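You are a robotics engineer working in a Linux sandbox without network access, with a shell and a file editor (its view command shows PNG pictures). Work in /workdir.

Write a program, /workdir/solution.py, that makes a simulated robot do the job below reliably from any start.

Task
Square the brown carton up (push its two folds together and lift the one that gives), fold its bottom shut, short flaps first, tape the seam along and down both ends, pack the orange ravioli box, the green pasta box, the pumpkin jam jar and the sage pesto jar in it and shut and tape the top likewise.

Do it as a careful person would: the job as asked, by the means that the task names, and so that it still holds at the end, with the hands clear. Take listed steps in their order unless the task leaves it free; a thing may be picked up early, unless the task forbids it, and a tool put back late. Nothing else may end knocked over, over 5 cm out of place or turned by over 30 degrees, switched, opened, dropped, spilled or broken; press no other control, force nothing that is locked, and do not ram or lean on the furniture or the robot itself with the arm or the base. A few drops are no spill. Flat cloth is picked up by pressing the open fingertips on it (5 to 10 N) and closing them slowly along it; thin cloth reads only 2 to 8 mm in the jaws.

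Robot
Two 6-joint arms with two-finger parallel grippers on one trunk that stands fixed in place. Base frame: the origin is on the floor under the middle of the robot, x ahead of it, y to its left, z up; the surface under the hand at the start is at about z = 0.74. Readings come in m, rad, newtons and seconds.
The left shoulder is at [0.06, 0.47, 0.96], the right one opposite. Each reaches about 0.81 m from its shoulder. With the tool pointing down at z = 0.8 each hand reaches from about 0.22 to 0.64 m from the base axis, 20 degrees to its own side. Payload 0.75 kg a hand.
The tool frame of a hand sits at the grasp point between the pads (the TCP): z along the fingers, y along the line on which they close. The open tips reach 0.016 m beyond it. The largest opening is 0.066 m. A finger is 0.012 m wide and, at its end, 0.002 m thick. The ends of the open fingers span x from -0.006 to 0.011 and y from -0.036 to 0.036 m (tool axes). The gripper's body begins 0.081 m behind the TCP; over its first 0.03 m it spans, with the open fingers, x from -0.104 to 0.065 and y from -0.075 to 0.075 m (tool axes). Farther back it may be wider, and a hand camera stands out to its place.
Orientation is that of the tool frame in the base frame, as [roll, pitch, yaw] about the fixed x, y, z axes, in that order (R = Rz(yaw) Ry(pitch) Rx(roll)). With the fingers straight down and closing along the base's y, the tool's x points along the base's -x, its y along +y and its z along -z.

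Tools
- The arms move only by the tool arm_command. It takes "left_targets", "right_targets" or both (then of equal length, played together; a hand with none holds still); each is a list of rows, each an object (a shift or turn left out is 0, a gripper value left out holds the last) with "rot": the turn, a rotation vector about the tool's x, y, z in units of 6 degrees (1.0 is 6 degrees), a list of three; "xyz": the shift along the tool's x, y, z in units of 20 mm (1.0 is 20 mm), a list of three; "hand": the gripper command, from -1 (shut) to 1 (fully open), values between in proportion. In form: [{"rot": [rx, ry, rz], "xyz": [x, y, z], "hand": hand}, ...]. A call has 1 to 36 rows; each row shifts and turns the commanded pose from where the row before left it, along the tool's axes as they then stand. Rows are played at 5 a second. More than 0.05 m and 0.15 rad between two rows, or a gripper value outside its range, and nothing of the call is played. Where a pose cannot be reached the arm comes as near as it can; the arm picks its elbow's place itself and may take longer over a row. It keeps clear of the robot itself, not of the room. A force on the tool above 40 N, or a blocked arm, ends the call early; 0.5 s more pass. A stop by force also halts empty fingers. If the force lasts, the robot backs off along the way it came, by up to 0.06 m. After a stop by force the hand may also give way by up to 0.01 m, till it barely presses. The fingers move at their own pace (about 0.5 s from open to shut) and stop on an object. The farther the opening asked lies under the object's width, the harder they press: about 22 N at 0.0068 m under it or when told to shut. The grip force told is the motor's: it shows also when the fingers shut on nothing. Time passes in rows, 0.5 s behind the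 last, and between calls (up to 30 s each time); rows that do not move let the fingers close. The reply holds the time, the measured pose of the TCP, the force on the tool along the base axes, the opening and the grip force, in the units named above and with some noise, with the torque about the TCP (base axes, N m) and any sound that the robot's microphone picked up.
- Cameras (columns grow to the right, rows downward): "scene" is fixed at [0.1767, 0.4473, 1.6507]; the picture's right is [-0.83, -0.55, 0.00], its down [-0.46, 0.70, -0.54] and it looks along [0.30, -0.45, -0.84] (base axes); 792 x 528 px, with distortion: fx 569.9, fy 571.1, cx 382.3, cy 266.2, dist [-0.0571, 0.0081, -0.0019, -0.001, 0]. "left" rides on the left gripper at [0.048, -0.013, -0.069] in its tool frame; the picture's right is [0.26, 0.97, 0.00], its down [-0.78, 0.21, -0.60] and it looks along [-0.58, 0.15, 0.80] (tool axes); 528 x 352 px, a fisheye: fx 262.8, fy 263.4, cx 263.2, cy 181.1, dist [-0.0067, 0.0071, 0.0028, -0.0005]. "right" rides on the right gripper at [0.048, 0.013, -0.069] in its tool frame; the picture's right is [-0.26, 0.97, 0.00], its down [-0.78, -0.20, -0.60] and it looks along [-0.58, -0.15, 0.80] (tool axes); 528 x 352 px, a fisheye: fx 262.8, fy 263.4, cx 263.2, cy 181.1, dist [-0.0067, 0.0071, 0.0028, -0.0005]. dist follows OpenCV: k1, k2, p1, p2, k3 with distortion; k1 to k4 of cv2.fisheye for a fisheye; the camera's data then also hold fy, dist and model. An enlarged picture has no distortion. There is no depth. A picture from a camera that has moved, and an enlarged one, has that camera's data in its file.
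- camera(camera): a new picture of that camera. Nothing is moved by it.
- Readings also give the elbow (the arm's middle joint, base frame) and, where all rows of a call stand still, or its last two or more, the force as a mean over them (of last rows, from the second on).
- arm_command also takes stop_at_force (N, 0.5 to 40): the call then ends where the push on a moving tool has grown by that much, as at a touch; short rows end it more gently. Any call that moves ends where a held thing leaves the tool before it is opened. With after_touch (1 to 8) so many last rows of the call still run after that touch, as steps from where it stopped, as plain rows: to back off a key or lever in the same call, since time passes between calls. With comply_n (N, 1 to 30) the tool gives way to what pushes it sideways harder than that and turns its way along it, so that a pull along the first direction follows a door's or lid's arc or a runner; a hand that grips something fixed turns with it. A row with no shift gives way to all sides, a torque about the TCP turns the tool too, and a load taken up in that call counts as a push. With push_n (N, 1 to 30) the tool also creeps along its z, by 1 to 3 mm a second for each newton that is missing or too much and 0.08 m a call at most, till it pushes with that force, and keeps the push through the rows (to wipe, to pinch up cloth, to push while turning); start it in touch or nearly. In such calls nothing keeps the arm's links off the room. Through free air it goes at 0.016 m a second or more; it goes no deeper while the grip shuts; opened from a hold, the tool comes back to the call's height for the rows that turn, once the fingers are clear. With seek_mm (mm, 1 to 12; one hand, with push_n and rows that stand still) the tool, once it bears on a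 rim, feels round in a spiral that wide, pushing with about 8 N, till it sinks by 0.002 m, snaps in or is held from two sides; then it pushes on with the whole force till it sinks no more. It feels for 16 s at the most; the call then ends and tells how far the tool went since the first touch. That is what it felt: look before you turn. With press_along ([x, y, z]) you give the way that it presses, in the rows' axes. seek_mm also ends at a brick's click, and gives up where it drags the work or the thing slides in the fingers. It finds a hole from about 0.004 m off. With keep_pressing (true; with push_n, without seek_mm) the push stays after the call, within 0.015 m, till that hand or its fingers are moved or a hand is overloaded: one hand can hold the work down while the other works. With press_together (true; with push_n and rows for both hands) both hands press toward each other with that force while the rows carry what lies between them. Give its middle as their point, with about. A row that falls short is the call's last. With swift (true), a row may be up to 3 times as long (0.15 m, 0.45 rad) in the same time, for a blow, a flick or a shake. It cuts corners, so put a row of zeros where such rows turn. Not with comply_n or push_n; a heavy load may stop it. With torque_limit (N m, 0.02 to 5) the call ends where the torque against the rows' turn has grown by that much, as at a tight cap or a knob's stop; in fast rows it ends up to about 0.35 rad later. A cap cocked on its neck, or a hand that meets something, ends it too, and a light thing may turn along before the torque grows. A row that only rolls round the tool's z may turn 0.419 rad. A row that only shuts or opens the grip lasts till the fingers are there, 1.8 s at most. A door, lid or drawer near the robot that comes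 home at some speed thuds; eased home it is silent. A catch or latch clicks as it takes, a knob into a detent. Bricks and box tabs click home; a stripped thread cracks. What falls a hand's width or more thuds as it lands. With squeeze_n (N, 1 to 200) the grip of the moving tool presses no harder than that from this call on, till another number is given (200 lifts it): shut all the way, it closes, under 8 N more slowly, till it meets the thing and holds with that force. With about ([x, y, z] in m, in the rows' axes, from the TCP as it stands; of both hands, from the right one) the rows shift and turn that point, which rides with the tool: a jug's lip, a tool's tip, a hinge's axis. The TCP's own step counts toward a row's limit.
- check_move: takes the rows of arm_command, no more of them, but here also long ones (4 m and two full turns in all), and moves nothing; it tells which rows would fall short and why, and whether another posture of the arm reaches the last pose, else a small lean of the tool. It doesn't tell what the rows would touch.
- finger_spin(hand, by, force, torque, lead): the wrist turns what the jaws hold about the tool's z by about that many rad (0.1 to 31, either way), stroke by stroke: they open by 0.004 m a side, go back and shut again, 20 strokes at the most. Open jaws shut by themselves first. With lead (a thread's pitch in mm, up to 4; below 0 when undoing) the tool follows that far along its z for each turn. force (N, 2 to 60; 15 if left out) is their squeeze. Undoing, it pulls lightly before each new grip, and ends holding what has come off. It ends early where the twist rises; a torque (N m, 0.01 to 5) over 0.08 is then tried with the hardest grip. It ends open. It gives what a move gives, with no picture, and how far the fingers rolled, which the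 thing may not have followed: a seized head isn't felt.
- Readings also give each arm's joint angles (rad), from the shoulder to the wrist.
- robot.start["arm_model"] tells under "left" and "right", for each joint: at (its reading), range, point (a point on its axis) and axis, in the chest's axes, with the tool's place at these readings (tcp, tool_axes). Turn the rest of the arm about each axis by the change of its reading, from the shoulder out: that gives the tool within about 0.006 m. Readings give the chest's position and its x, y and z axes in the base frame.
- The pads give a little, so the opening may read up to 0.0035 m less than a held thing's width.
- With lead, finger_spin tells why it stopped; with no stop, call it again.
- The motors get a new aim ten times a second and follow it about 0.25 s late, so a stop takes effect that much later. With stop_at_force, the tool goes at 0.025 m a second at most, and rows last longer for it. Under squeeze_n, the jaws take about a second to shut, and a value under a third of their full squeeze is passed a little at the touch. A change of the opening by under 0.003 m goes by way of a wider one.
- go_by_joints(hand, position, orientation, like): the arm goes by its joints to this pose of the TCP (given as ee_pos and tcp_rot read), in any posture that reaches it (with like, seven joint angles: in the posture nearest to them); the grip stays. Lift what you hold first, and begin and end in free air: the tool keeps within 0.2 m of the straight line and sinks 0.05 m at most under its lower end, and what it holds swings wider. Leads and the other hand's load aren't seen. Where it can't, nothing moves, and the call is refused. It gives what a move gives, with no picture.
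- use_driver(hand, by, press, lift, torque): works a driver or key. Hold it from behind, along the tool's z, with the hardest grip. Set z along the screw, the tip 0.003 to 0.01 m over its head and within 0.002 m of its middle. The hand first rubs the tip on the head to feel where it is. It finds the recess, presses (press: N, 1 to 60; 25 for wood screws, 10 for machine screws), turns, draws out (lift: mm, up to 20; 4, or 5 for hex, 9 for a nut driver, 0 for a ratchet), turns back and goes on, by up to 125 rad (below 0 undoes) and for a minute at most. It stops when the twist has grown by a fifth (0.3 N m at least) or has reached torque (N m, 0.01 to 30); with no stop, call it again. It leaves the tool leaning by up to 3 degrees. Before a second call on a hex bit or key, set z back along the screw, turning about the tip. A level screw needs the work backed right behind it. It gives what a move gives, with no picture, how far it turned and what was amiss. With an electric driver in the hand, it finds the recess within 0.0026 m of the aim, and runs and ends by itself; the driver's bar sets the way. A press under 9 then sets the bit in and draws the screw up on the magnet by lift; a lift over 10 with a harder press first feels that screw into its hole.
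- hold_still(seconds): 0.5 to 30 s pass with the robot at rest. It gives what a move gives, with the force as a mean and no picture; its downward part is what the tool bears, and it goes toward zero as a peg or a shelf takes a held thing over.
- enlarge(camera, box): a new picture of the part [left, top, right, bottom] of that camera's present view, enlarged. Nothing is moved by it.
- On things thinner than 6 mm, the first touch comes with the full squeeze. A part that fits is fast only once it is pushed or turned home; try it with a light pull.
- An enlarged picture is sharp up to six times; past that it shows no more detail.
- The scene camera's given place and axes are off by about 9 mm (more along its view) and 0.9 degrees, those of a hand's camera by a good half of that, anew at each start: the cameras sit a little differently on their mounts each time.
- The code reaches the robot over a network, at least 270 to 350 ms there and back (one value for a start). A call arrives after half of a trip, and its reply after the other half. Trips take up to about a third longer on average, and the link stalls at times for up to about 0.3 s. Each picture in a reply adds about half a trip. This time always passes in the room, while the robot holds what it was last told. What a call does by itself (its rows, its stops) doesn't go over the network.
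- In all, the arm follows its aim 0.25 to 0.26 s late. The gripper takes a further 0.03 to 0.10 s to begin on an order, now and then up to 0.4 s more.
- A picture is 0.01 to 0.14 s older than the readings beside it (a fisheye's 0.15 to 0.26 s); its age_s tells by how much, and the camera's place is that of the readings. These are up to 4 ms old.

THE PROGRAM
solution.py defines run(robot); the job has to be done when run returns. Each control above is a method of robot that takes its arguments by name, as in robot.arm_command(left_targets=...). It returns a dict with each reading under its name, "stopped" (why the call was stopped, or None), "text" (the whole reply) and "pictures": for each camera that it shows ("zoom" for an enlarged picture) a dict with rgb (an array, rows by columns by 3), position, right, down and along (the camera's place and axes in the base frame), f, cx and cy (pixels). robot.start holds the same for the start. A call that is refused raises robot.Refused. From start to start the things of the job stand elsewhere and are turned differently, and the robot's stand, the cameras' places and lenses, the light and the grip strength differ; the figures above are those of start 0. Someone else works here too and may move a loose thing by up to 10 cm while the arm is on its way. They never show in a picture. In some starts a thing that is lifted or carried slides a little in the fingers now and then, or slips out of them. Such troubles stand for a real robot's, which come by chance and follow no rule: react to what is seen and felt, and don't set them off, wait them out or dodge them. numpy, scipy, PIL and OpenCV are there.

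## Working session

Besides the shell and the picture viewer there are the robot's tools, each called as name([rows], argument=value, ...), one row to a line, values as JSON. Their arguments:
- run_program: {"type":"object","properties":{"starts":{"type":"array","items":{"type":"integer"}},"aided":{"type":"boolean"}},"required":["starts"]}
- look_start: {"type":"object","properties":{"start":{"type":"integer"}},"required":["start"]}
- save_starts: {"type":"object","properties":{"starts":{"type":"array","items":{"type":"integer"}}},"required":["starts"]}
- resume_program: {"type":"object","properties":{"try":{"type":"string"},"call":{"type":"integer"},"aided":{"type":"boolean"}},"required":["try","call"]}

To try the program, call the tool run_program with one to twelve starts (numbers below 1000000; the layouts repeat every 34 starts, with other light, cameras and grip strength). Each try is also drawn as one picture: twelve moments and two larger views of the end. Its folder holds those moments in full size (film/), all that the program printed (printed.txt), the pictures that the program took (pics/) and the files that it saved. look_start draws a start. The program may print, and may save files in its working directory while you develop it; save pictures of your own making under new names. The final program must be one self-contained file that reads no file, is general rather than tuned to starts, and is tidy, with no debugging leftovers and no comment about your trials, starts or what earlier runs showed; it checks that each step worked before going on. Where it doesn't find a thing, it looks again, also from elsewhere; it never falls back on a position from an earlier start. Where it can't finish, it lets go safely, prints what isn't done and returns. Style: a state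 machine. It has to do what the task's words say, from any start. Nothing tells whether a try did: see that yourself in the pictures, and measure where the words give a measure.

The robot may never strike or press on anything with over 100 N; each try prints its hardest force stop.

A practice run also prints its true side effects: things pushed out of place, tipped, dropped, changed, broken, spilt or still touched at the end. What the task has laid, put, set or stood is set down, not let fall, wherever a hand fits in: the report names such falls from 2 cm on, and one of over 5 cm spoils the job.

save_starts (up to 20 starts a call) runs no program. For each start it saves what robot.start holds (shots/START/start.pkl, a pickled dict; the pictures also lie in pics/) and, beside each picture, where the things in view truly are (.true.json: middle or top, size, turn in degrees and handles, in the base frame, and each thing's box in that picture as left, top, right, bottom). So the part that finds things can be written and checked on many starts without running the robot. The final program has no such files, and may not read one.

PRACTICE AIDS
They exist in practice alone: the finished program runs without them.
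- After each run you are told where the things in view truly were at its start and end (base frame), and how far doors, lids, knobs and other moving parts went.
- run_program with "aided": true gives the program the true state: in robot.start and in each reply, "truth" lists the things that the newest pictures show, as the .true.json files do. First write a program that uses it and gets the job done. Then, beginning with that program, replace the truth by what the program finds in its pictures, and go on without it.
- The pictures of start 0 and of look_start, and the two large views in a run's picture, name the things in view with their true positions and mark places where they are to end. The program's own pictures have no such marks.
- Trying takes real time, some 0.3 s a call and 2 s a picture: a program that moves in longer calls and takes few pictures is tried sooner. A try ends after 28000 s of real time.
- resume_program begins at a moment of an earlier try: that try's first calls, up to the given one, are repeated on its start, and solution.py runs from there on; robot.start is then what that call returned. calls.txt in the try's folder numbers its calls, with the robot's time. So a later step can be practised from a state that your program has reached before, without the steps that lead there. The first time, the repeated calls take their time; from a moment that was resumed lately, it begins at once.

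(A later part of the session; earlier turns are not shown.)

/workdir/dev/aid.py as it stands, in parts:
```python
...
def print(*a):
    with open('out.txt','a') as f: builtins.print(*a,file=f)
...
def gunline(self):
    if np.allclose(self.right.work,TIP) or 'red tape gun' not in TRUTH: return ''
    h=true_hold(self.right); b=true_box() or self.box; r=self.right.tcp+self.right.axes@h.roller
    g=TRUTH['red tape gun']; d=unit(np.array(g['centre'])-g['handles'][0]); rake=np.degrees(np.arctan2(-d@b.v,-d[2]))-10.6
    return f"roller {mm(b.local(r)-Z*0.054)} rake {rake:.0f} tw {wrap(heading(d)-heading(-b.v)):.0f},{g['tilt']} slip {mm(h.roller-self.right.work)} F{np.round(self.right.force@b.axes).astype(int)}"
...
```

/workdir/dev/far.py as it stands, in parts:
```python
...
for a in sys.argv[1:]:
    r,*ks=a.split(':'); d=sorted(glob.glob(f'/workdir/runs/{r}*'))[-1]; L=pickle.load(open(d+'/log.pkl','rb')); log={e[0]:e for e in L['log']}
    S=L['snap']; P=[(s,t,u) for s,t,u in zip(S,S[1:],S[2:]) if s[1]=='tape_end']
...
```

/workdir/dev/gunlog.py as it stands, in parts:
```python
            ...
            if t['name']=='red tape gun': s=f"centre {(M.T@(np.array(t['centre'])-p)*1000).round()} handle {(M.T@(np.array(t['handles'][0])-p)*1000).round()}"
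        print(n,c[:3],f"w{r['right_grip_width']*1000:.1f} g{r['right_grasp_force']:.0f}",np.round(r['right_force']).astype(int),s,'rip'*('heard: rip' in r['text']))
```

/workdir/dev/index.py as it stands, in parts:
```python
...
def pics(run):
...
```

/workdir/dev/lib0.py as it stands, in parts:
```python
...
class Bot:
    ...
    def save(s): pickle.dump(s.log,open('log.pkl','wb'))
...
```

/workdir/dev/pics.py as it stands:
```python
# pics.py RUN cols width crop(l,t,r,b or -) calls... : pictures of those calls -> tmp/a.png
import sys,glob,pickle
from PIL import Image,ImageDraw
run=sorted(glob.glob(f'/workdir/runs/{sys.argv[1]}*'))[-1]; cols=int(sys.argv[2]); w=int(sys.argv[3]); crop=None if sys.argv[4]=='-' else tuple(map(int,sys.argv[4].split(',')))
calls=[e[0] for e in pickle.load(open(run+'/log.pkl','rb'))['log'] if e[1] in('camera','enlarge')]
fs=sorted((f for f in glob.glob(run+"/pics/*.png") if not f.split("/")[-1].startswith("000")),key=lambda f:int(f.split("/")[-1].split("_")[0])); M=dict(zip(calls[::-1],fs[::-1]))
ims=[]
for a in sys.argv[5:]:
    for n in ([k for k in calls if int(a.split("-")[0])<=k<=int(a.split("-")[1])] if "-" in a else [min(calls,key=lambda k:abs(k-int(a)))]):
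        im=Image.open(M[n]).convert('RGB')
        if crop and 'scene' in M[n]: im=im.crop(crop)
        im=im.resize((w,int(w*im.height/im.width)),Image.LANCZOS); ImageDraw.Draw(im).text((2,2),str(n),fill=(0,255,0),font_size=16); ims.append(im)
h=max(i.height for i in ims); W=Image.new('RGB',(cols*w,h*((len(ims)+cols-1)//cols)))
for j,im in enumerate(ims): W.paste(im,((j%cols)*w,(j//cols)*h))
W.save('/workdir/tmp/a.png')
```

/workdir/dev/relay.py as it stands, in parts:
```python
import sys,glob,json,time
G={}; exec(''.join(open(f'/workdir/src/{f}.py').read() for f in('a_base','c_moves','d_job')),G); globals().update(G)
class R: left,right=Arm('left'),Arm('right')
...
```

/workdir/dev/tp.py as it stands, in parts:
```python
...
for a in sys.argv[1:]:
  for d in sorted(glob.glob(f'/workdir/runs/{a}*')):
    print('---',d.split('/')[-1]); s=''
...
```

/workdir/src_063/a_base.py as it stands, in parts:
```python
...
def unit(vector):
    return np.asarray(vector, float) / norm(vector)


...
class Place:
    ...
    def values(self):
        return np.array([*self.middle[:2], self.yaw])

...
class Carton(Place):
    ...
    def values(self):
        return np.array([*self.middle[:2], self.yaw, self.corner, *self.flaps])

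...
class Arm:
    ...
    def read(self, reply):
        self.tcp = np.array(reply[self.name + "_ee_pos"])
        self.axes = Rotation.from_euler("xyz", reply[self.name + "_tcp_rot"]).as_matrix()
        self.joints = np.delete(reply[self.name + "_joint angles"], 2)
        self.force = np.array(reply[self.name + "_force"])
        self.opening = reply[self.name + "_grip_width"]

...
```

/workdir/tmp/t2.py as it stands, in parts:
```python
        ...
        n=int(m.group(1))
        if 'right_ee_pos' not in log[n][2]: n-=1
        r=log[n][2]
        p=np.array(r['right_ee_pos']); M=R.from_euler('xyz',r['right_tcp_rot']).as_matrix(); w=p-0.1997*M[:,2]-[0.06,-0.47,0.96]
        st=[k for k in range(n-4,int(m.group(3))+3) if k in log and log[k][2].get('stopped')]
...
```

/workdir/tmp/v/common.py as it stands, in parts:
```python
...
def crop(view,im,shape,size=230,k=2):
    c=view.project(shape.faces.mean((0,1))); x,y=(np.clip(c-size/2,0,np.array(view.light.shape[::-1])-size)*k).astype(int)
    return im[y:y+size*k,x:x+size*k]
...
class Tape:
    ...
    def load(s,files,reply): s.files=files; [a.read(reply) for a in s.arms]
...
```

```bash
cd /workdir && sed -n 120,200p dev/aid.py; for s in 53 55 58; do ./o 063_start$s "== fetch_gun" 14 170; done; grep -n -A14 "929\] gun up" runs/063_start45/out.txt | cut -c1-150
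```

```text
    job=Job(robot); AIDED[0]='truth' in robot.start; SEEN.update({t['name']:t for t in robot.start.get('truth',[])}); job.rig.clock=robot.start['clock']
    if 'RESUME' in globals():
        m=pickle.loads(base64.b64decode(RESUME)); COUNT[0]=m['n']; SEEN.update(m['seen'])
        for k,o in(('job',job),('eyes',job.eyes),('left',job.left),('right',job.right)): vars(o).update(unpack(m[k],job))
    if 'JUMP' in globals(): job.state=JUMP
    t0=time.time()
    try:
        while job.state and not (job.state==globals().get('STOP') and SNAP):
            SNAP.append((COUNT[0],job.state,memory(job))); was=job.state; job.step(); SHOWGOODS[0]=0
            print(f'== {was} > {job.state} [{COUNT[0]}] {job.rig.clock:.0f}s {time.time()-t0:.0f}r')
            if time.time()-t0>globals().get('REAL',5200) : print('TIMEOUT'); break
        SNAP.append((COUNT[0],job.state,memory(job)))
    except Exception: print('CRASH',traceback.format_exc())
    finally: pickle.dump({'log':LOG,'snap':SNAP,'looks':LOOKS},open('log.pkl','wb'))
--- runs/063_start53
== fetch_gun > tape_start [269] 601s 1061r
 [275] roller NONE
 [277] roller NONE
[299] miss -30 2
[299] [-126, -42, -55] 0 0 0
[321] miss -30 1
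[321] [-126, -42, -55] 0 0 15
[344] miss -30 2
[344] [-126, -42, -55] 0 0 -15
[366] miss -30 1
[366] [-126, -25, -55] 0 0 0
[388] miss -30 1
[388] [-126, -25, -55] 0 0 15
[409] miss -30 1
--- runs/063_start55
== fetch_gun > tape_start [196] 437s 802r
 [202] roller NONE
 [206] roller NONE
[221] miss -6 1
[221] [-126, -42, -55] 0 0 0
[238] miss -12 1
[238] [-126, -42, -55] 0 0 15
[259] miss -24 2
[259] [-126, -42, -55] 0 0 -15
[282] miss -30 2
[282] [-126, -25, -55] 0 0 0
[305] miss -30 1
[305] [-126, -25, -55] 0 0 15
[328] miss -30 0
--- runs/063_start58
== fetch_gun > recover [195] 449s 771r
== recover > review [201] 462s 793r
== review > straighten_gun [201] 462s 793r
 [203] gun_in [447 -520] 3 err [-3 1 0] 2 t0
 [206] gun_in [447 -520] 4 err [-3 1 0] 3 t0
 [208] gun_in [447 -519] 4 err [-3 2 0] 3 t0
 [215] gun_in [466 -514] 16 err [-2 0 0] 3 t0
== straighten_gun > review [215] 480s 825r
 [219] carton O [358 -164] 38 88 [53 52 86 86] err [-4 -2 -1] 2 1 [0 -1 -3 -2]
== review > line_up [219] 486s 836r
[224] clamped -4
[227] slid
 [232] carton O [376 -184] 40 88 [52 52 86 87] err [-3 -2 -1] 2 0 [-1 -1 -3 -2]
== line_up > fold_short_flap [232] 510s 872r
333:[929] gun up 22 e [-3  4  0] [-1 -3  1]
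334-== fetch_gun > tape_start [929] 1718s 2326r
335-   [935] roller [  61 -144   31] err [-21   4  -2]
336-   [939] roller [  60 -148   54] err [-21   3  -2]
337-[960] miss -30 1 e [-3  5  0] [ 16 -15   0]
338-[960] [-126, -42, -55] 0 0 0 e [-3  5  0] [ 16 -15   0]
339-[983] miss -30 0 e [-3  5  0] [12 -9  1]
340-[983] [-126, -42, -55] 0 0 15 e [-3  5  0] [12 -9  1]
341-[1005] miss -30 0 e [-3  5  0] [ 15 -14   0]
342-[1005] [-126, -42, -55] 0 0 -15 e [-3  5  0] [ 15 -14   0]
343-[1028] miss -30 0 e [-3  5  0] [ 15 -15   0]
344-[1028] [-126, -25, -55] 0 0 0 e [-3  5  0] [ 15 -15   0]
345-[1049] miss -30 0 e [-4  5  0] [ 12 -10   1]
346-[1049] [-126, -25, -55] 0 0 15 e [-4  5  0] [ 12 -10   1]
347-[1071] miss -30 0 e [-3  5  0] [ 14 -14   0]
```

```bash
cd /workdir && python3 - <<'E'
import subprocess
from PIL import Image
ims=[]
for r,cs in (('063_start53',['275','277']),('063_start55',['202','206']),('063_start45',['935','939']),('063_start58',['395','399']),('063_start45',['193']),('063_start64',['223']),('063_start49',['208','212'])):
    subprocess.run(['python3','dev/pics.py',r,str(len(cs)),'400','-',*cs]); im=Image.open('tmp/a.png').copy()
    for k in range(len(cs)): ims.append(im.crop((400*k,0,400*k+400,im.height)))
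W=Image.new('RGB',(1600,ims[0].height*3))
for j,im in enumerate(ims): W.paste(im,((j%4)*400,(j//4)*im.height))
W.save('tmp/a.png')
E
grep -h "roller" runs/063_start53/out.txt runs/063_start55/out.txt runs/063_start58/out.txt | cut -c1-70 | awk '{printf "%s ;", $0} END{print ""}' | tr -s ' '
```

```text
 [275] roller NONE ; [277] roller NONE ; [586] roller [ -17 -145 46] err [-14 3 49] ; [791] roller NONE ; [794] roller NONE ; [827] roller NONE ; [831] roller NONE ; [916] roller [ -10 -145 30] err [-4 0 33] ; [1117] roller [ 25 -98 45] err [-12 31 6] ; [1147] roller [ 3 -41 28] err [-7 25 4] ; [1163] roller [ 0 -17 25] err [-9 23 3] ; [1496] roller [ -3 -144 -2] err [ 7 -1 0] ; [1525] roller [ 9 -100 82] err [-7 24 0] ; [1527] roller [ 5 -42 36] err [-7 17 4] ; [1529] roller [ 0 -16 31] err [-7 17 4] ; [202] roller NONE ; [206] roller NONE ; [495] roller NONE ; [499] roller [ 20 -144 33] err [ 33 -6 -10] ; [682] roller [ -29 -101 70] err [ 7 16 14] ; [704] roller [ 4 -39 22] err [17 15 5] ; [889] roller [ 4 -142 24] err [16 -8 7] ; [1083] roller [-68 -99 66] err [ 3 21 10] ; [1086] roller [ -66 -100 79] err [ 5 22 9] ; [1121] roller [-15 -40 39] err [-3 17 2] ; [1137] roller [ -2 -16 23] err [-2 17 -2] ; [1461] roller [ 24 -146 -15] err [ 30 -7 -36] ; [1464] roller [ 20 -147 36] err [25 -6 -3] ; [1522] roller [ 12 -100 51] err [13 15 -3] ; [1524] roller [ 2 -42 24] err [ 12 18 -11] ; [1527] roller [ -5 -16 41] err [ 8 14 0] ; [395] roller NONE ; [399] roller NONE ; [553] roller [ -1 -100 41] err [ 4 4 17] ; [565] roller [-22 -42 18] err [-4 2 5] ; [580] roller [ -6 -15 36] err [ 4 -1 11] ; [1015] roller [ -3 -145 43] err [-6 2 3] ; [1047] roller [ 0 -100 33] err [-2 -1 5] ; [1062] roller [ 4 -44 28] err [ 4 -3 3] ; [1077] roller [ -2 -14 32] err [ 1 -1 7] ;
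```

View /workdir/tmp/a.png

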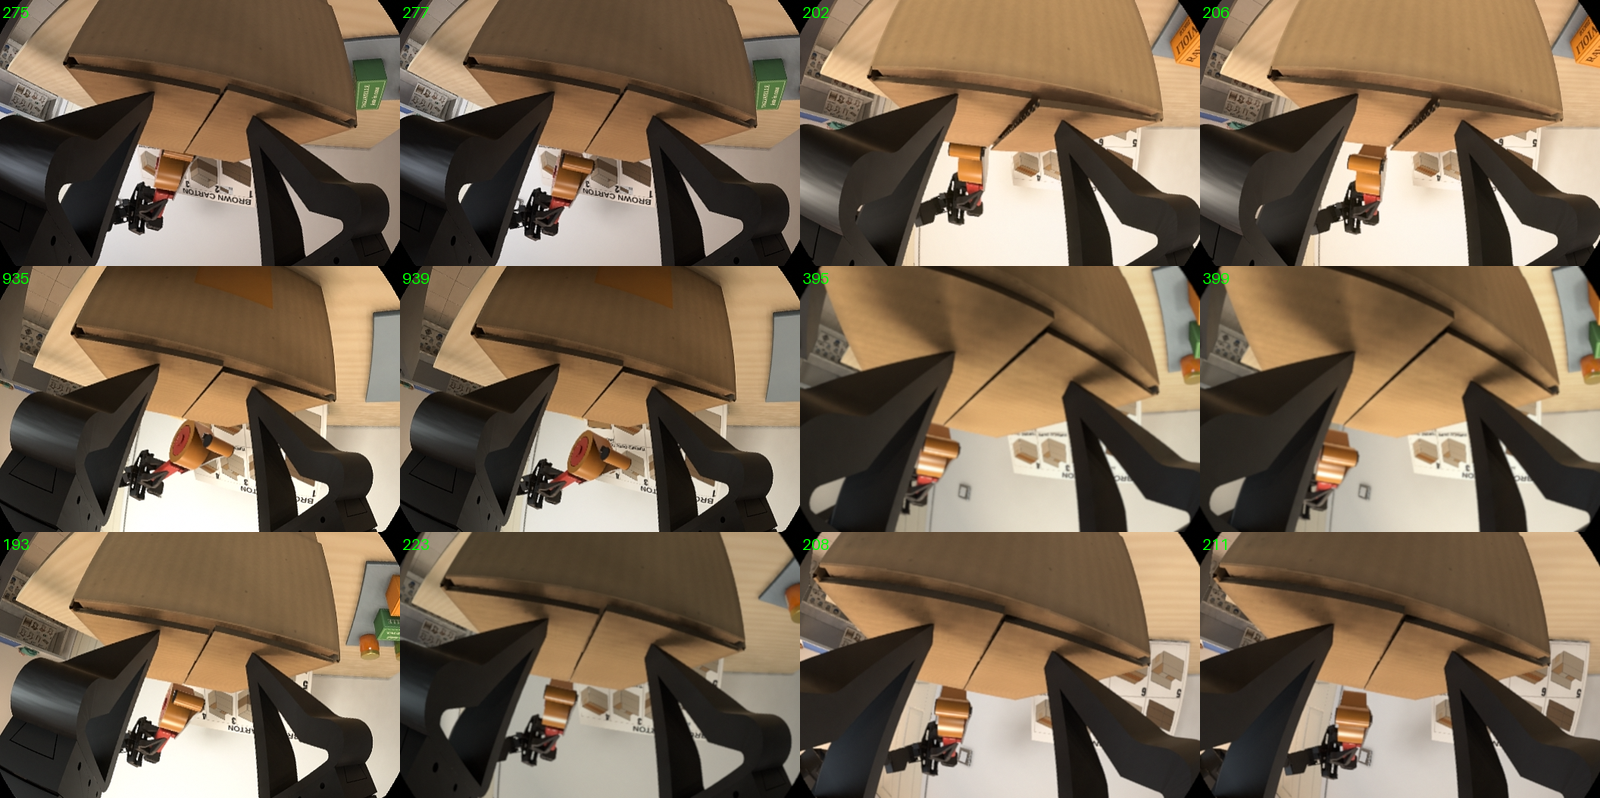

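```bash
cd /workdir && cat > dev/hold.py <<'E'
import sys,glob,pickle,numpy as np
src=''.join(open(f'/workdir/src/{f}.py').read() for f in('a_base','b_look','b_eyes','c_moves')); exec(src)
for a in sys.argv[1:]:
  for d in sorted(glob.glob(f'/workdir/runs/{a}*')):
    L=pickle.load(open(d+'/log.pkl','rb')); print('---',d[-11:]); s=''; ups=[n for n,st,_ in L['snap'] if st=='tape_start']; last=None; out=[]
    for n,c,k,r,A in L['log']:
        if 'right_ee_pos' in r: last=r
        if n in ups: out.append(f'\n[{n}]')
        if c=='camera' and last['right_grip_width']<0.03 and last['right_grip_width']>0.012 and 'truth' in r:
            g=[t for t in r['truth'] if t['name']=='red tape gun']
            if not g or g[0]['centre'][2]<0.8: continue
            g=g[0]; p=np.array(last['right_ee_pos']); R=Rotation.from_euler('xyz',last['right_tcp_rot']).as_matrix()
            c_=R.T@(np.array(g['centre'])-p); hd=R.T@(np.array(g['handles'][0])-p); dd=unit(c_-hd)
            hang=np.degrees(np.arctan2(dd[2],dd[0])); yaw=np.degrees(np.arcsin(dd[1]))-10.6
            out.append(f"h{hang:.0f} y{yaw:.0f} {(hd*1000).round().astype(int).tolist()}".replace(', ',',')+';')
    print(' '.join(out).strip())
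E
python3 dev/hold.py 063 | cut -c1-150
```

```text
--- 063_start35

--- 063_start40
[255] h48 y-22 [-19,0,-31]; h48 y-23 [-14,1,-30]; h48 y-22 [-15,-1,-29]; h47 y-23 [-15,-1,-29]; 
[657] h48 y-22 [-15,0,-31]; h47 y-21 [-15,0,-29]; h48 y-23 [-15,0,-31]; h48 y-23 [-15,-1,-31]; h48 y-23 [-15,-1,-31]; 
[782] h48 y-22 [-15,0,-29]; h48 y-22 [-16,0,-28]; h49 y-23 [-15,0,-29]; h50 y-23 [-15,0,-29]; h49 y-23 [-16,-2,-29]; 
[905] h48 y-21 [-17,0,-30]; h49 y-22 [-16,0,-30]; h49 y-23 [-16,-1,-30]; h50 y-23 [-16,-1,-30]; h49 y-24 [-17,-1,-30];
--- 063_start44
[191] h45 y-21 [-13,-4,-16]; h47 y-23 [-11,1,-21]; h48 y-24 [-10,-2,-21]; h47 y-23 [-11,-3,-21]; 
[575] h48 y-21 [-13,-2,-15]; h47 y-21 [-14,-3,-15]; h51 y-24 [-15,-3,-22]; h51 y-25 [-16,-5,-23]; h51 y-25 [-17,-5,-22];
--- 063_start45
[187] h54 y-22 [-18,2,-26]; h53 y-22 [-15,0,-21]; h53 y-22 [-14,-1,-22]; h52 y-21 [-12,-2,-19]; 
[428] h50 y-22 [-20,2,-38]; h50 y-22 [-16,-1,-34]; h49 y-22 [-15,-2,-34]; h49 y-23 [-15,-2,-33]; 
[929] h69 y-21 [-17,1,-22]; h69 y-21 [-17,1,-21]; 
[1217] h51 y-22 [-19,2,-35]; h49 y-23 [-13,-2,-30]; h49 y-23 [-13,-3,-29]; h49 y-23 [-13,-3,-30]; 
[1440] h48 y-23 [-19,1,-38]; h47 y-22 [-13,-3,-34]; h47 y-23 [-13,-4,-33]; h47 y-23 [-13,-4,-33];
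--- 063_start49
[202] h45 y-18 [-15,-3,-24]; h45 y-18 [-15,-3,-23]; h47 y-20 [-14,-4,-26]; h46 y-21 [-14,-6,-26]; h47 y-21 [-15,-7,-27];
--- 063_start51
[234] h51 y-21 [-16,0,-28]; h52 y-22 [-15,1,-29]; h51 y-21 [-16,1,-29]; h51 y-21 [-16,1,-29]; 
[504] h52 y-20 [-8,-1,-22]; h52 y-20 [-8,0,-23]; h53 y-20 [-7,0,-23]; h52 y-20 [-7,0,-23]; h52 y-21 [-7,0,-23]; 
[726] h50 y-20 [-16,-1,-32]; h50 y-20 [-16,-1,-32]; h50 y-21 [-16,0,-32]; h50 y-21 [-15,0,-32]; h49 y-21 [-16,0,-32]; 
[894] h50 y-20 [-15,-1,-30]; h50 y-21 [-15,-1,-29]; h50 y-20 [-13,1,-30]; h49 y-20 [-14,0,-30]; h50 y-20 [-14,0,-31]; 
[1476] h49 y-20 [-14,-1,-30]; h50 y-21 [-14,0,-31]; h49 y-21 [-15,1,-30]; h49 y-21 [-15,1,-31];
--- 063_start53
[269] h49 y-26 [-13,-5,-15]; h48 y-25 [-13,-5,-15]; 
[580] h49 y-25 [-14,-5,-16]; h52 y-28 [-20,10,-27]; h52 y-28 [-20,9,-27]; h53 y-28 [-21,11,-27]; h53 y-28 [-21,10,-27]; 
[912] h48 y-26 [-10,-4,-14]; h54 y-28 [-18,10,-27]; h54 y-27 [-19,10,-27]; h56 y-27 [-19,10,-28]; 
[1490] h48 y-26 [-9,-3,-16]; h54 y-28 [-25,10,-32]; h55 y-28 [-25,12,-34]; h55 y-28 [-25,13,-34];
--- 063_start55
[196] h44 y-21 [-15,-4,-27]; h45 y-22 [-14,-4,-27]; 
[489] h46 y-21 [-16,0,-28]; h46 y-21 [-16,-1,-28]; h46 y-24 [-16,-3,-31]; h45 y-24 [-18,-4,-31]; 
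[883] h46 y-21 [-12,0,-24]; h24 y-25 [-27,-2,-22]; h24 y-25 [-26,-2,-22]; h44 y-24 [-15,-4,-33]; h44 y-25 [-15,-3,-34]; 
[1455] h47 y-21 [-15,0,-25]; h47 y-21 [-15,0,-26]; h49 y-24 [-18,-2,-30]; h50 y-24 [-18,-2,-30]; h50 y-23 [-20,-4,-32];
--- 063_start57
[188] h49 y-18 [-24,1,-39]; h46 y-19 [-15,-8,-30]; h46 y-19 [-16,-8,-30]; h46 y-19 [-16,-11,-29]; 
[680] h49 y-17 [-26,2,-41]; h46 y-19 [-15,-9,-31]; h45 y-19 [-17,-11,-30]; h45 y-19 [-17,-13,-29];
--- 063_start58
[389] h49 y-19 [-13,-1,-31]; h50 y-19 [-14,0,-33]; h49 y-20 [-12,1,-31]; h46 y-20 [-14,2,-29]; h41 y-19 [-17,1,-28]; 
[1009] h50 y-20 [-19,0,-36]; h50 y-20 [-17,0,-35]; h49 y-20 [-17,1,-34]; h50 y-20 [-17,1,-34];
--- 063_start60
[254] h48 y-21 [-18,1,-36]; h47 y-21 [-14,-5,-32]; h46 y-22 [-14,-7,-32]; h47 y-22 [-15,-8,-32]; 
[451] h48 y-21 [-17,1,-35]; h48 y-21 [-13,-5,-32]; h47 y-21 [-13,-7,-33]; h47 y-22 [-14,-6,-33]; 
[532] h50 y-20 [-18,1,-33]; h49 y-21 [-13,-5,-30]; h49 y-21 [-14,-7,-30]; h49 y-22 [-14,-7,-30];
--- 063_start64
[217] h49 y-22 [-16,0,-33]; h49 y-22 [-13,-1,-30]; h48 y-23 [-14,-1,-30]; h49 y-22 [-14,-2,-31]; 
[418] h50 y-21 [-17,1,-33]; h50 y-22 [-17,1,-32]; h50 y-22 [-7,-1,-22]; h50 y-22 [-7,-2,-22]; h50 y-22 [-7,-2,-23]; 
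[533] h49 y-21 [-17,1,-34]; h50 y-21 [-18,1,-34]; h49 y-22 [-15,-1,-31]; h49 y-22 [-15,-1,-31]; h49 y-22 [-15,-3,-31]; 
[913] h52 y-21 [-16,1,-28]; h51 y-22 [-12,-1,-25]; h51 y-23 [-14,-2,-26]; h51 y-23 [-14,-3,-26]; 
[1106] h49 y-22 [-18,1,-33]; h50 y-22 [-17,1,-33]; h49 y-22 [-14,-2,-31]; h49 y-22 [-15,-2,-30]; h49 y-22 [-15,-3,-31];
```

```bash
cd /workdir && python3 - <<'E'
import pickle,numpy as np
for run,ups in (('58',(195,283,389,1009)),('60',(171,254,451)),('45',(393,428,929)),('64',(217,)),('57',(188,))):
    L=pickle.load(open(f'runs/063_start{run}/log.pkl','rb'))['log']
    for u in ups:
        print(run,u)
        for n,c,k,r,A in L:
            if u-5<=n<=u and 'right_ee_pos' in r:
                t=[x for x in r.get('truth',[]) if x['name']=='red tape gun']
                print('  ',n,c[:6],k,(np.array(r['right_ee_pos'])*1000).round().astype(int),r['right_grip_width'],r['right_grasp_force'],np.round(r['right_force']),(r['stopped'] or '')[:60],[l for l in r['text'].split('\n') if l.startswith('heard')])
E
```

```text
58 195
   191 arm_co {} [ 420 -540  769] 0.0501 0.2 [ 2. -1.  4.]  []
   192 arm_co {'squeeze_n': 12} [ 418 -540  766] 0.0223 11.9 [-3.  1.  2.]  []
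   193 arm_co {} [ 446 -538  876] 0.0033 0.0 [ 5. -1.  3.] stopped in row 10 (right hand): the held thing left the tool []
   194 arm_co {} [ 443 -542 1024] 0.0 23.2 [ 1. -1. -6.]  []
   195 arm_co {'squeeze_n': 200} [ 445 -536 1030] 0.0 23.3 [-0. -1. -6.]  []
58 283
   279 arm_co {} [ 424 -540  769] 0.0496 0.0 [ 3. -1.  4.]  []
   280 arm_co {'squeeze_n': 12} [ 423 -540  765] 0.022 11.6 [-7.  3.  4.]  []
   281 arm_co {} [ 448 -535  852] 0.0 1.1 [2. 0. 5.] stopped in row 10 (right hand): the held thing left the tool []
   282 arm_co {} [ 452 -536 1006] 0.0 1.2 [ 1. -0. -6.]  []
   283 arm_co {'squeeze_n': 200} [ 448 -535 1028] 0.0 1.4 [ 1. -0. -5.]  []
58 389
   385 arm_co {} [ 431 -542  769] 0.0504 0.1 [3. 0. 4.]  []
   386 arm_co {'squeeze_n': 12} [ 428 -543  764] 0.0218 10.4 [-7.  2.  2.]  []
   387 arm_co {} [ 454 -535  869] 0.0221 10.0 [  0.  -0. -10.]  []
   388 arm_co {} [ 459 -536 1017] 0.0218 9.6 [  1.   0. -11.]  []
   389 arm_co {'squeeze_n': 200} [ 456 -537 1029] 0.0214 29.4 [ 6. -1. -8.]  []
58 1009
   1005 arm_co {} [ 436 -547  769] 0.0501 0.1 [ 1. -0.  4.]  []
   1006 arm_co {'squeeze_n': 12} [ 434 -546  766] 0.0221 11.9 [ 0. -0.  5.]  []
   1007 arm_co {} [ 456 -537  869] 0.022 11.5 [  0.   0. -10.]  []
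   1008 arm_co {} [ 458 -538 1019] 0.022 11.8 [ 2.  0. -9.]  []
   1009 arm_co {'squeeze_n': 200} [ 458 -538 1029] 0.022 29.5 [ 4. -1. -7.]  []
60 171
   167 arm_co {} [ 367 -612  768] 0.0499 0.0 [ 2. -2.  4.]  []
   168 arm_co {'squeeze_n': 12} [ 365 -612  766] 0.0265 0.0 [-2.  1.  2.]  []
   169 arm_co {} [ 387 -606  879] 0.0 0.0 [ 1.  0. -6.]  []
   170 arm_co {} [ 384 -608 1029] 0.0 0.1 [ 1.  0. -5.]  []
   171 arm_co {'squeeze_n': 200} [ 386 -604 1030] 0.0 0.1 [ 3. -2. -1.]  []
60 254
   250 arm_co {} [ 369 -625  769] 0.0498 0.1 [ 2. -2.  3.]  []
   251 arm_co {'squeeze_n': 12} [ 367 -624  766] 0.0227 0.0 [-2.  0.  2.]  []
   252 arm_co {} [ 388 -614  874] 0.0221 10.6 [  1.  -0. -10.]  []
   253 arm_co {} [ 389 -615 1022] 0.022 10.0 [  2.  -1. -10.]  []
   254 arm_co {'squeeze_n': 200} [ 390 -615 1029] 0.0216 32.3 [ 3. -2. -9.]  []
60 451
   447 arm_co {} [ 380 -611  770] 0.0496 0.1 [ 2. -1.  3.]  []
   448 arm_co {'squeeze_n': 12} [ 377 -612  765] 0.022 9.9 [-6.  4.  2.]  []
   449 arm_co {} [ 400 -602  873] 0.0218 10.0 [-0.  0. -9.]  []
   450 arm_co {} [ 402 -602 1020] 0.0218 10.1 [  1.  -1. -10.]  []
   451 arm_co {'squeeze_n': 200} [ 401 -602 1029] 0.0221 31.9 [  1.  -1. -10.]  []
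45 393
   389 arm_co {} [ 400 -559  768] 0.0499 0.0 [ 3. -1.  4.]  []
   390 arm_co {'squeeze_n': 12} [ 397 -558  765] 0.0257 0.1 [-2.  1.  3.]  []
   391 arm_co {} [ 417 -561  842] 0.0 2.8 [ 3. -2.  4.] stopped in row 9 (right hand): the held thing left the tool; []
   392 arm_co {} [ 422 -567 1027] 0.0 2.9 [ 0. -1. -6.]  []
   393 arm_co {'squeeze_n': 200} [ 424 -560 1029] 0.0 2.8 [-0. -1. -6.]  []
45 428
   424 arm_co {} [ 404 -562  770] 0.0502 0.1 [2. 0. 4.]  []
   425 arm_co {'squeeze_n': 12} [ 404 -561  766] 0.0221 0.7 [ 4. -0.  2.]  []
   426 arm_co {} [ 427 -560  870] 0.0221 10.8 [ -0.   0. -10.]  []
   427 arm_co {} [ 428 -559 1018] 0.0217 10.4 [ -0.   0. -10.]  []
   428 arm_co {'squeeze_n': 200} [ 429 -561 1029] 0.0216 32.6 [  0.  -0. -11.]  []
45 929
   924 arm_co {} [ 405 -561  766] 0.0497 0.0 [-1.  2.  4.]  []
   925 arm_co {} [ 406 -562  766] 0.0497 0.1 [ 0. -1.  4.]  []
   926 arm_co {'squeeze_n': 12} [ 405 -563  765] 0.0248 0.0 [-2.  1.  0.]  []
   927 arm_co {} [ 428 -572  875] 0.0319 9.9 [  1.  -1. -10.]  []
   928 arm_co {} [ 425 -579 1023] 0.0228 9.4 [  1.   1. -11.]  []
   929 arm_co {'squeeze_n': 200} [ 430 -566 1029] 0.0225 32.1 [ -0.  -1. -11.]  []
64 217
   212 arm_co {} [ 369 -537  767] 0.0497 0.1 [ 2. -1.  4.]  []
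   213 arm_co {} [ 368 -538  766] 0.0497 0.1 [ 2. -0.  2.]  []
   214 arm_co {'squeeze_n': 12} [ 366 -540  765] 0.0257 0.4 [ 3. -1.  0.]  []
   215 arm_co {} [ 387 -554  874] 0.022 11.0 [  2.   1. -11.]  []
   216 arm_co {} [ 388 -559 1023] 0.0218 10.9 [ 2.  0. -8.]  []
   217 arm_co {'squeeze_n': 200} [ 391 -551 1030] 0.0216 32.4 [ 3. -2. -9.]  []
57 188
   184 arm_co {} [ 283 -633  767] 0.0495 0.1 [ 2. -2.  4.]  []
   185 arm_co {'squeeze_n': 12} [ 283 -633  767] 0.0256 0.8 [0. 0. 2.]  []
   186 arm_co {} [ 305 -629  877] 0.0221 11.3 [  0.  -1. -10.]  []
   187 arm_co {} [ 302 -632 1025] 0.0219 11.3 [  1.  -1. -10.]  []
   188 arm_co {'squeeze_n': 200} [ 307 -629 1029] 0.0218 32.7 [  0.  -2. -11.]  []
```

```bash
cd /workdir && cat dev/far.py; python3 dev/far.py 063_start40:0:0 2>&1 | head -70 | cut -c1-220
```

```text
# far.py RUN... : per pass, the calls from the last top dab to the cut
import sys,glob,re,pickle,numpy as np,base64
sys.path.insert(0,'/workdir'); exec(open('/workdir/solution.py').read())
del print
for a in sys.argv[1:]:
    r,*ks=a.split(':'); d=sorted(glob.glob(f'/workdir/runs/{r}*'))[-1]; L=pickle.load(open(d+'/log.pkl','rb')); log={e[0]:e for e in L['log']}
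    S=L['snap']; P=[(s,t,u) for s,t,u in zip(S,S[1:],S[2:]) if s[1]=='tape_end']
    for k in map(int,ks):
        s,t,u=P[k]; box=unpack(pickle.loads(s[2])['job']['box']); out=''; print('---',a,k,mm(box.middle),round(box.yaw),round(box.corner))
        on=False
        for n in range(s[0]+1,u[0]+1):
            _,c,kw,r,A=log[n]
            if 'right_force' not in r: continue
            p=mm(box.local(A['right'][1])-Z*0.054); h=''.join(x[7:] for x in r['text'].splitlines() if x.startswith('heard'))
            on=on or p[1]>135
            if on and (h or n>t[0] or r['stopped'] or np.array(r['right_force'])@box.v>6): out+=f"{n}({p[0]},{p[1]},{p[2]})F{np.array(r['right_force'])@box.v:.0f}{' '+h.upper() if h else ''}{' STOP' if r['stopped'] else ''} "
        print(out)
--- 063_start40:0:0 0 [ 358 -174  865] 49 91
389(25,160,-8)F7 392(24,158,11)F13 393(24,154,6)F13 394(24,152,4)F13 395(23,149,2)F14 396(24,147,1)F13 397(23,142,1)F14 398(23,139,1)F13 399(25,137,-2)F12 400(26,133,1)F13 401(26,130,1)F13 402(26,128,1)F9 403(25,125,1)F1
--- 063_start40:0:0 0 [ 358 -174  865] 49 91
389(25,160,-8)F7 392(24,158,11)F13 393(24,154,6)F13 394(24,152,4)F13 395(23,149,2)F14 396(24,147,1)F13 397(23,142,1)F14 398(23,139,1)F13 399(25,137,-2)F12 400(26,133,1)F13 401(26,130,1)F13 402(26,128,1)F9 403(25,125,1)F1
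```

```bash
cd /workdir && sed -i 's/if on and (h or n>t\[0\] or r\[.stopped.\] or np.array(r\[.right_force.\])@box.v>6)/if on and (h or r["stopped"] or (n+1 in log and (log[n+1][4]["right"][0]-A["right"][0])@box.v>0.005))/' dev/far.py && sed -i 's/F{np.array(r\[.right_force.\])@box.v:.0f}/F{np.array(r["right_force"])@box.v:.0f},{r["right_force"][2]:.0f} c{(box.local(A["right"][0])[1]*1000):.0f}/' dev/far.py && python3 - <<'E'
s=open('/workdir/dev/far.py').read().replace('r["right_force"]',"r['right_force']").replace('A["right"][0])[1]',"A['right'][0])[1]"); open('/workdir/dev/far.py','w').write(s)
E
python3 dev/far.py 063_start40:0:1:2:3 063_start44:0:1 063_start53:0 063_start51:0:1 2>&1 | cut -c1-700
```

```text
--- 063_start40:0:1:2:3 0 [ 358 -174  865] 49 91
413(25,95,0)F12,-6 c94 437(40,92,1)F11,-5 c94 463(10,94,1)F11,-6 c94 481(22,114,-17)F15,-6 c112 505(39,101,-16)F15,-6 c94 507(12,160,-20)F11,-8 c161 SNAP 530(10,99,-19)F12,-8 c94 554(26,99,-34)F14,-8 c94 578(41,99,-34)F15,-8 c94 603(9,97,-34)F12,-8 c94 604(11,165,-34)F-12,-4 c161 
--- 063_start40:0:1:2:3 1 [ 343 -159  865] 44 92
706(5,97,-2)F14,-1 c106 RIP 707(5,123,-5)F-10,-2 c128 RIP 714(3,92,-23)F14,-1 c106 RIP 715(3,120,-24)F-11,1 c128 RIP 727(6,100,-38)F24,2 c88 728(0,127,-59)F-13,-3 c128 729(3,181,112)F0,-10 c170 SNAP 
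--- 063_start40:0:1:2:3 2 [ 345 -157  865] 44 92
832(2,95,-3)F13,-2 c104 RIP 834(4,128,-15)F1,5 c126 RIP 846(2,74,-21)F13,-5 c85 859(3,87,-39)F13,-2 c85 860(2,128,-37)F-13,1 c126 861(-2,194,103)F0,-10 c170 SNAP 
--- 063_start40:0:1:2:3 3 [ 345 -156  865] 44 92
959(-2,92,-5)F14,-1 c97 RIP 960(-1,116,-5)F-12,-1 c120 RIP 974(-2,76,-23)F13,-4 c77 989(-2,76,-40)F13,-4 c77 990(-2,123,-37)F-13,1 c120 991(-3,189,106)F1,-10 c170 SNAP 
--- 063_start44:0:1 0 [ 346 -190  865] 57 88
329(21,91,7)F9,-7 c95 353(36,92,8)F9,-7 c95 377(6,91,7)F9,-6 c94 401(21,104,-11)F17,-0 c95 402(13,162,-21)F-9,-4 c162 SNAP 425(40,102,-7)F14,-4 c95 449(9,104,-8)F13,-2 c94 473(22,97,-26)F11,-8 c95 497(37,97,-28)F8,-8 c95 521(7,96,-28)F10,-8 c94 522(8,162,-27)F-8,-3 c162 
--- 063_start44:0:1 1 [ 336 -168  865] 45 88
659(-17,92,-6)F12,-6 c95 683(-2,99,-8)F16,-6 c95 708(-32,91,-6)F11,-4 c95 721(-16,129,-23)F15,-6 c128 RIP 732(-15,119,-41)F16,-7 c112 RIP 733(-17,134,-37)F-10,-3 c135 734(-19,184,110)F3,-8 c170 SNAP 
--- 063_start53:0 0 [ 326 -134  865] 49 92
1238(-9,92,-9)F12,-2 c94 1262(6,98,-10)F12,-3 c94 1287(-25,89,-10)F12,-2 c94 1311(-10,107,-28)F20,-7 c94 1313(6,162,-29)F-12,-2 c161 SNAP 1335(6,106,-29)F10,-8 c94 1360(-22,106,-30)F17,-8 c94 1384(-9,104,-45)F20,-7 c94 1408(7,105,-46)F15,-8 c94 1434(-24,105,-46)F13,-8 c94 1435(-26,164,-41)F-9,-2 c161 
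--- 063_start51:0:1 0 [ 372 -175  865] 46 88
429(8,140,-6)F11,-7 c133 RIP 441(7,128,-21)F18,-7 c115 453(8,127,-40)F10,-10 c115 454(4,154,-31)F-12,-4 c155 455(5,174,113)F1,-9 c170 SNAP 
--- 063_start51:0:1 1 [ 379 -179  865] 42 89
554(4,105,-13)F19,-6 c95 578(20,107,-14)F16,-7 c95 603(-10,105,-14)F17,-7 c95 627(5,105,-31)F9,-8 c95 651(20,106,-30)F13,-8 c95 675(-9,105,-31)F11,-9 c95 676(-12,161,-24)F-14,-2 c162 
```

```bash
cd /workdir && for s in 40 44 45 49 51 57 60 64; do echo "-- $s"; grep -h "roller\|== fetch_gun\|== hold_flaps\|carton [OU]T\? .*\[8[0-9] 8[0-9]\|carton [OU]T\? .*\[9[0-9] [89][0-9]" runs/063_start$s/out.txt | tr -s ' ' | sed 's/\[ /[/g; s/== fetch_gun.*/|/; /== hold_flaps/d; s/^ \[[0-9]*\] //; s/roller \[[^]]*\] err //; s/roller NONE/?/; s/carton \(.*\) \[.*\] err \(\[[^]]*\] [-0-9]*\).*/\nC \1 e\2/' | tr '\n' ' ' | sed 's/ C /\nC /g' | cut -c1-200; echo; done 2>&1 | grep -v '^ *$' | head -70
```

```text
-- 40
C O [358 -174] 49 91 e[-4 4 -1] -1 | [-6 -1 6] [-2 8 3] [-2 8 4] [-5 10 -2] 
C OT [360 -170] 49 92 e[-1 5 -1] -1 
C OT [343 -159] 44 92 e[-3 5 -1] -1 | [16 -6 -101] [10 -7 0] [5 8 3] [5 8 3] [7 9 1] | [12 -6 -82] [1 -6 1] [-2 7 3] [-3 10 3] [6 10 1] | [10 -8 -105] [15 -7 -102] [1 6 3] [-2 7 3] [8 8 2] 
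C OT [342 -218] 6 91 e[-60 12 47] -2 
C OT [347 -206] 6 91 e[-58 11 47] -1 
-- 44
C O [346 -190] 57 88 e[-7 6 -1] 0 | [4 -13 8] [-4 10 3] [-3 15 1] [-3 14 -1] 
C OT [360 -205] 61 88 e[-6 5 -1] 0 
C OT [336 -168] 45 88 e[-6 5 -1] 0 | ? ? [-1 15 5] [1 20 5] [0 21 4] 
C OT [404 -214] 8 87 e[-10 -1 -1] 0 
-- 45
C O [347 -168] 54 92 e[-5 1 -1] -1 | [-12 2 4] [-3 11 3] [-5 11 5] [-4 10 1] 
C OT [344 -161] 54 92 e[-4 4 -1] 0 
C OT [346 -157] 44 92 e[-5 3 -1] -1 | 
C OT [341 -162] 45 92 e[-5 3 -1] -1 | [-2 3 1] [-5 7 3] [-6 7 4] [-5 10 4] 
C OT [368 -180] 48 92 e[-5 4 -1] -1 
C U [360 -138] 41 88 e[-7 4 2] -1 | [-21 4 -2] [-21 3 -2] 
C U [357 -128] 42 89 e[-7 4 2] -1 | [-1 0 4] [2 12 5] [-2 15 6] [6 14 -3] 
C UT [355 -125] 41 88 e[-6 4 2] 0 | [6 3 4] [8 9 0] [8 10 13] [-3 11 2] 
-- 49
C O [376 -197] 43 88 e[-5 4 -3] 1 | ? ? [0 3 5] [3 8 5] [2 9 7] 
C OT [378 -190] 42 88 e[-4 4 -1] 0 
C OT [373 -166] 8 88 e[-6 -1 -1] 0 
-- 51
| [-2 1 11] [-2 11 -8] [0 10 -4] [-5 8 4] | ? ? [0 5 5] [-1 5 4] [-1 7 4] 
C OT [399 -194] 46 90 e[-6 1 -1] 0 | ? [1 -1 5] [0 2 6] [-2 3 4] [-1 3 5] | ? ? [-1 2 6] [-1 1 5] [-1 2 5] 
C U [401 -160] 35 90 e[-8 -1 1] 0 | [2 -1 -5] [-2 8 2] [-4 7 3] [-5 8 7] 
-- 57
C O [345 -162] 39 88 e[-3 4 -2] 0 | [-2 -1 -4] [4 0 -1] [10 4 3] [3 4 -1] 
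C OT [345 -159] 38 87 e[-2 5 -1] -1 
C U [332 -162] 41 91 e[-5 2 2] 0 | [-9 1 2] [-3 7 3] [0 7 6] [3 9 -2] 
C UT [340 -169] 42 92 e[-4 5 2] -1 
-- 60
C O [341 -148] 49 90 e[-1 0 -1] -2 | 
C O [344 -138] 41 91 e[0 -1 -2] -2 | [-13 6 4] [-6 15 -7] [-5 17 5] [-3 18 -3] 
C OT [337 -133] 39 92 e[0 0 -1] -2 | [-11 1 2] [5 11 3] [5 12 2] [-4 13 3] 
C OT [348 -152] 41 92 e[0 0 -1] -2 | [-7 0 4] [2 10 4] [0 12 3] [-4 13 3] 
-- 64
C O [348 -164] 50 92 e[-5 0 -2] 0 | [-5 3 4] [-5 11 -1] [-3 13 5] [-4 12 2] 
C OT [360 -167] 52 93 e[-5 2 -1] -1 
C OT [345 -158] 45 92 e[-5 2 -1] 0 | ? [-4 0 4] [-3 10 3] [-2 12 4] [-4 13 4] 
C OT [383 -187] 50 93 e[-5 3 -1] 0 
C OT [344 -160] 45 92 e[-5 2 -1] 0 | ? [-5 0 0] [-3 9 2] [-4 8 4] [-4 10 3] 
C OT [341 -159] 44 92 e[-5 2 -1] -1 
C U [368 -140] 43 88 e[-7 2 2] -1 | [-4 -3 4] [0 13 0] [-1 14 4] [-4 15 1] 
C UT [366 -137] 42 88 e[-6 1 2] 0 | ? [-8 0 2] [-2 10 3] [-3 10 4] [-5 11 2] 
```

```bash
cd /workdir && python3 - <<'E'
import pickle,glob,re,os
for run in ('40','44','45','51','53','55','64'):
    d=f'runs/063_start{run}'; L=pickle.load(open(d+'/log.pkl','rb')); clk={n:r['clock'] for n,c,k,r,A in L['log'] if 'clock' in r}
    S=L['snap']; sp=[(s[0],t[0],clk[s[0]],clk[t[0]]) for s,t in zip(S,S[1:]) if s[1]=='tape_end']
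    fs=sorted(os.listdir(d+'/film')); print(run,[(a,b,round(c),round(e)) for a,b,c,e in sp],fs[:14] if run=='40' else '', round(max(clk.values())))
E
```

```text
40 [(347, 604, 666, 992), (681, 728, 1134, 1196), (805, 860, 1339, 1410), (930, 990, 1541, 1619)] ['00_0s.png', '01_49s.png', '02_112s.png', '03_251s.png', '04_386s.png', '05_600s.png', '06_909s.png', '07_1121s.png', '08_1380s.png', '09_1700s.png', '10_2207s.png', '11_2656s.png'] 2656
44 [(261, 522, 554, 900), (598, 733, 1051, 1230)]  1729
45 [(263, 324, 547, 627), (450, 539, 856, 971), (1300, 1374, 2253, 2349), (1467, 1493, 2515, 2551)]  2612
51 [(380, 454, 733, 835), (530, 676, 981, 1181), (756, 841, 1333, 1450), (922, 1007, 1603, 1721)]  2739
53 [(1172, 1435, 1918, 2269), (1538, 1660, 2453, 2617)]  2617
55 [(1142, 1232, 1745, 1858), (1532, 1577, 2365, 2423)]  2683
64 [(292, 366, 579, 673), (445, 484, 816, 868), (558, 576, 1006, 1031), (994, 1065, 1802, 1893), (1130, 1235, 2018, 2151)]  2205
```

```bash
cd /workdir && python3 - <<'E'
from PIL import Image
import pickle
d='runs/063_start40/'
a=[Image.open(d+'film/'+f).convert('RGB') for f in('06_909s.png','08_1380s.png')]; print(a[0].size)
W=Image.new('RGB',(a[0].width*2,a[0].height))
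for k,i in enumerate(a): W.paste(i,(k*i.width,0))
W.thumbnail((1700,900)); W.save('tmp/a.png')
L=pickle.load(open(d+'log.pkl','rb'))
for t in(909,1380): print(min(((abs(r['clock']-t),n) for n,c,k,r,A in L['log'] if 'clock' in r)))
E
```

```text
(640, 400)
(0.39999999999997726, 538)
(0.40000000000009095, 836)
```

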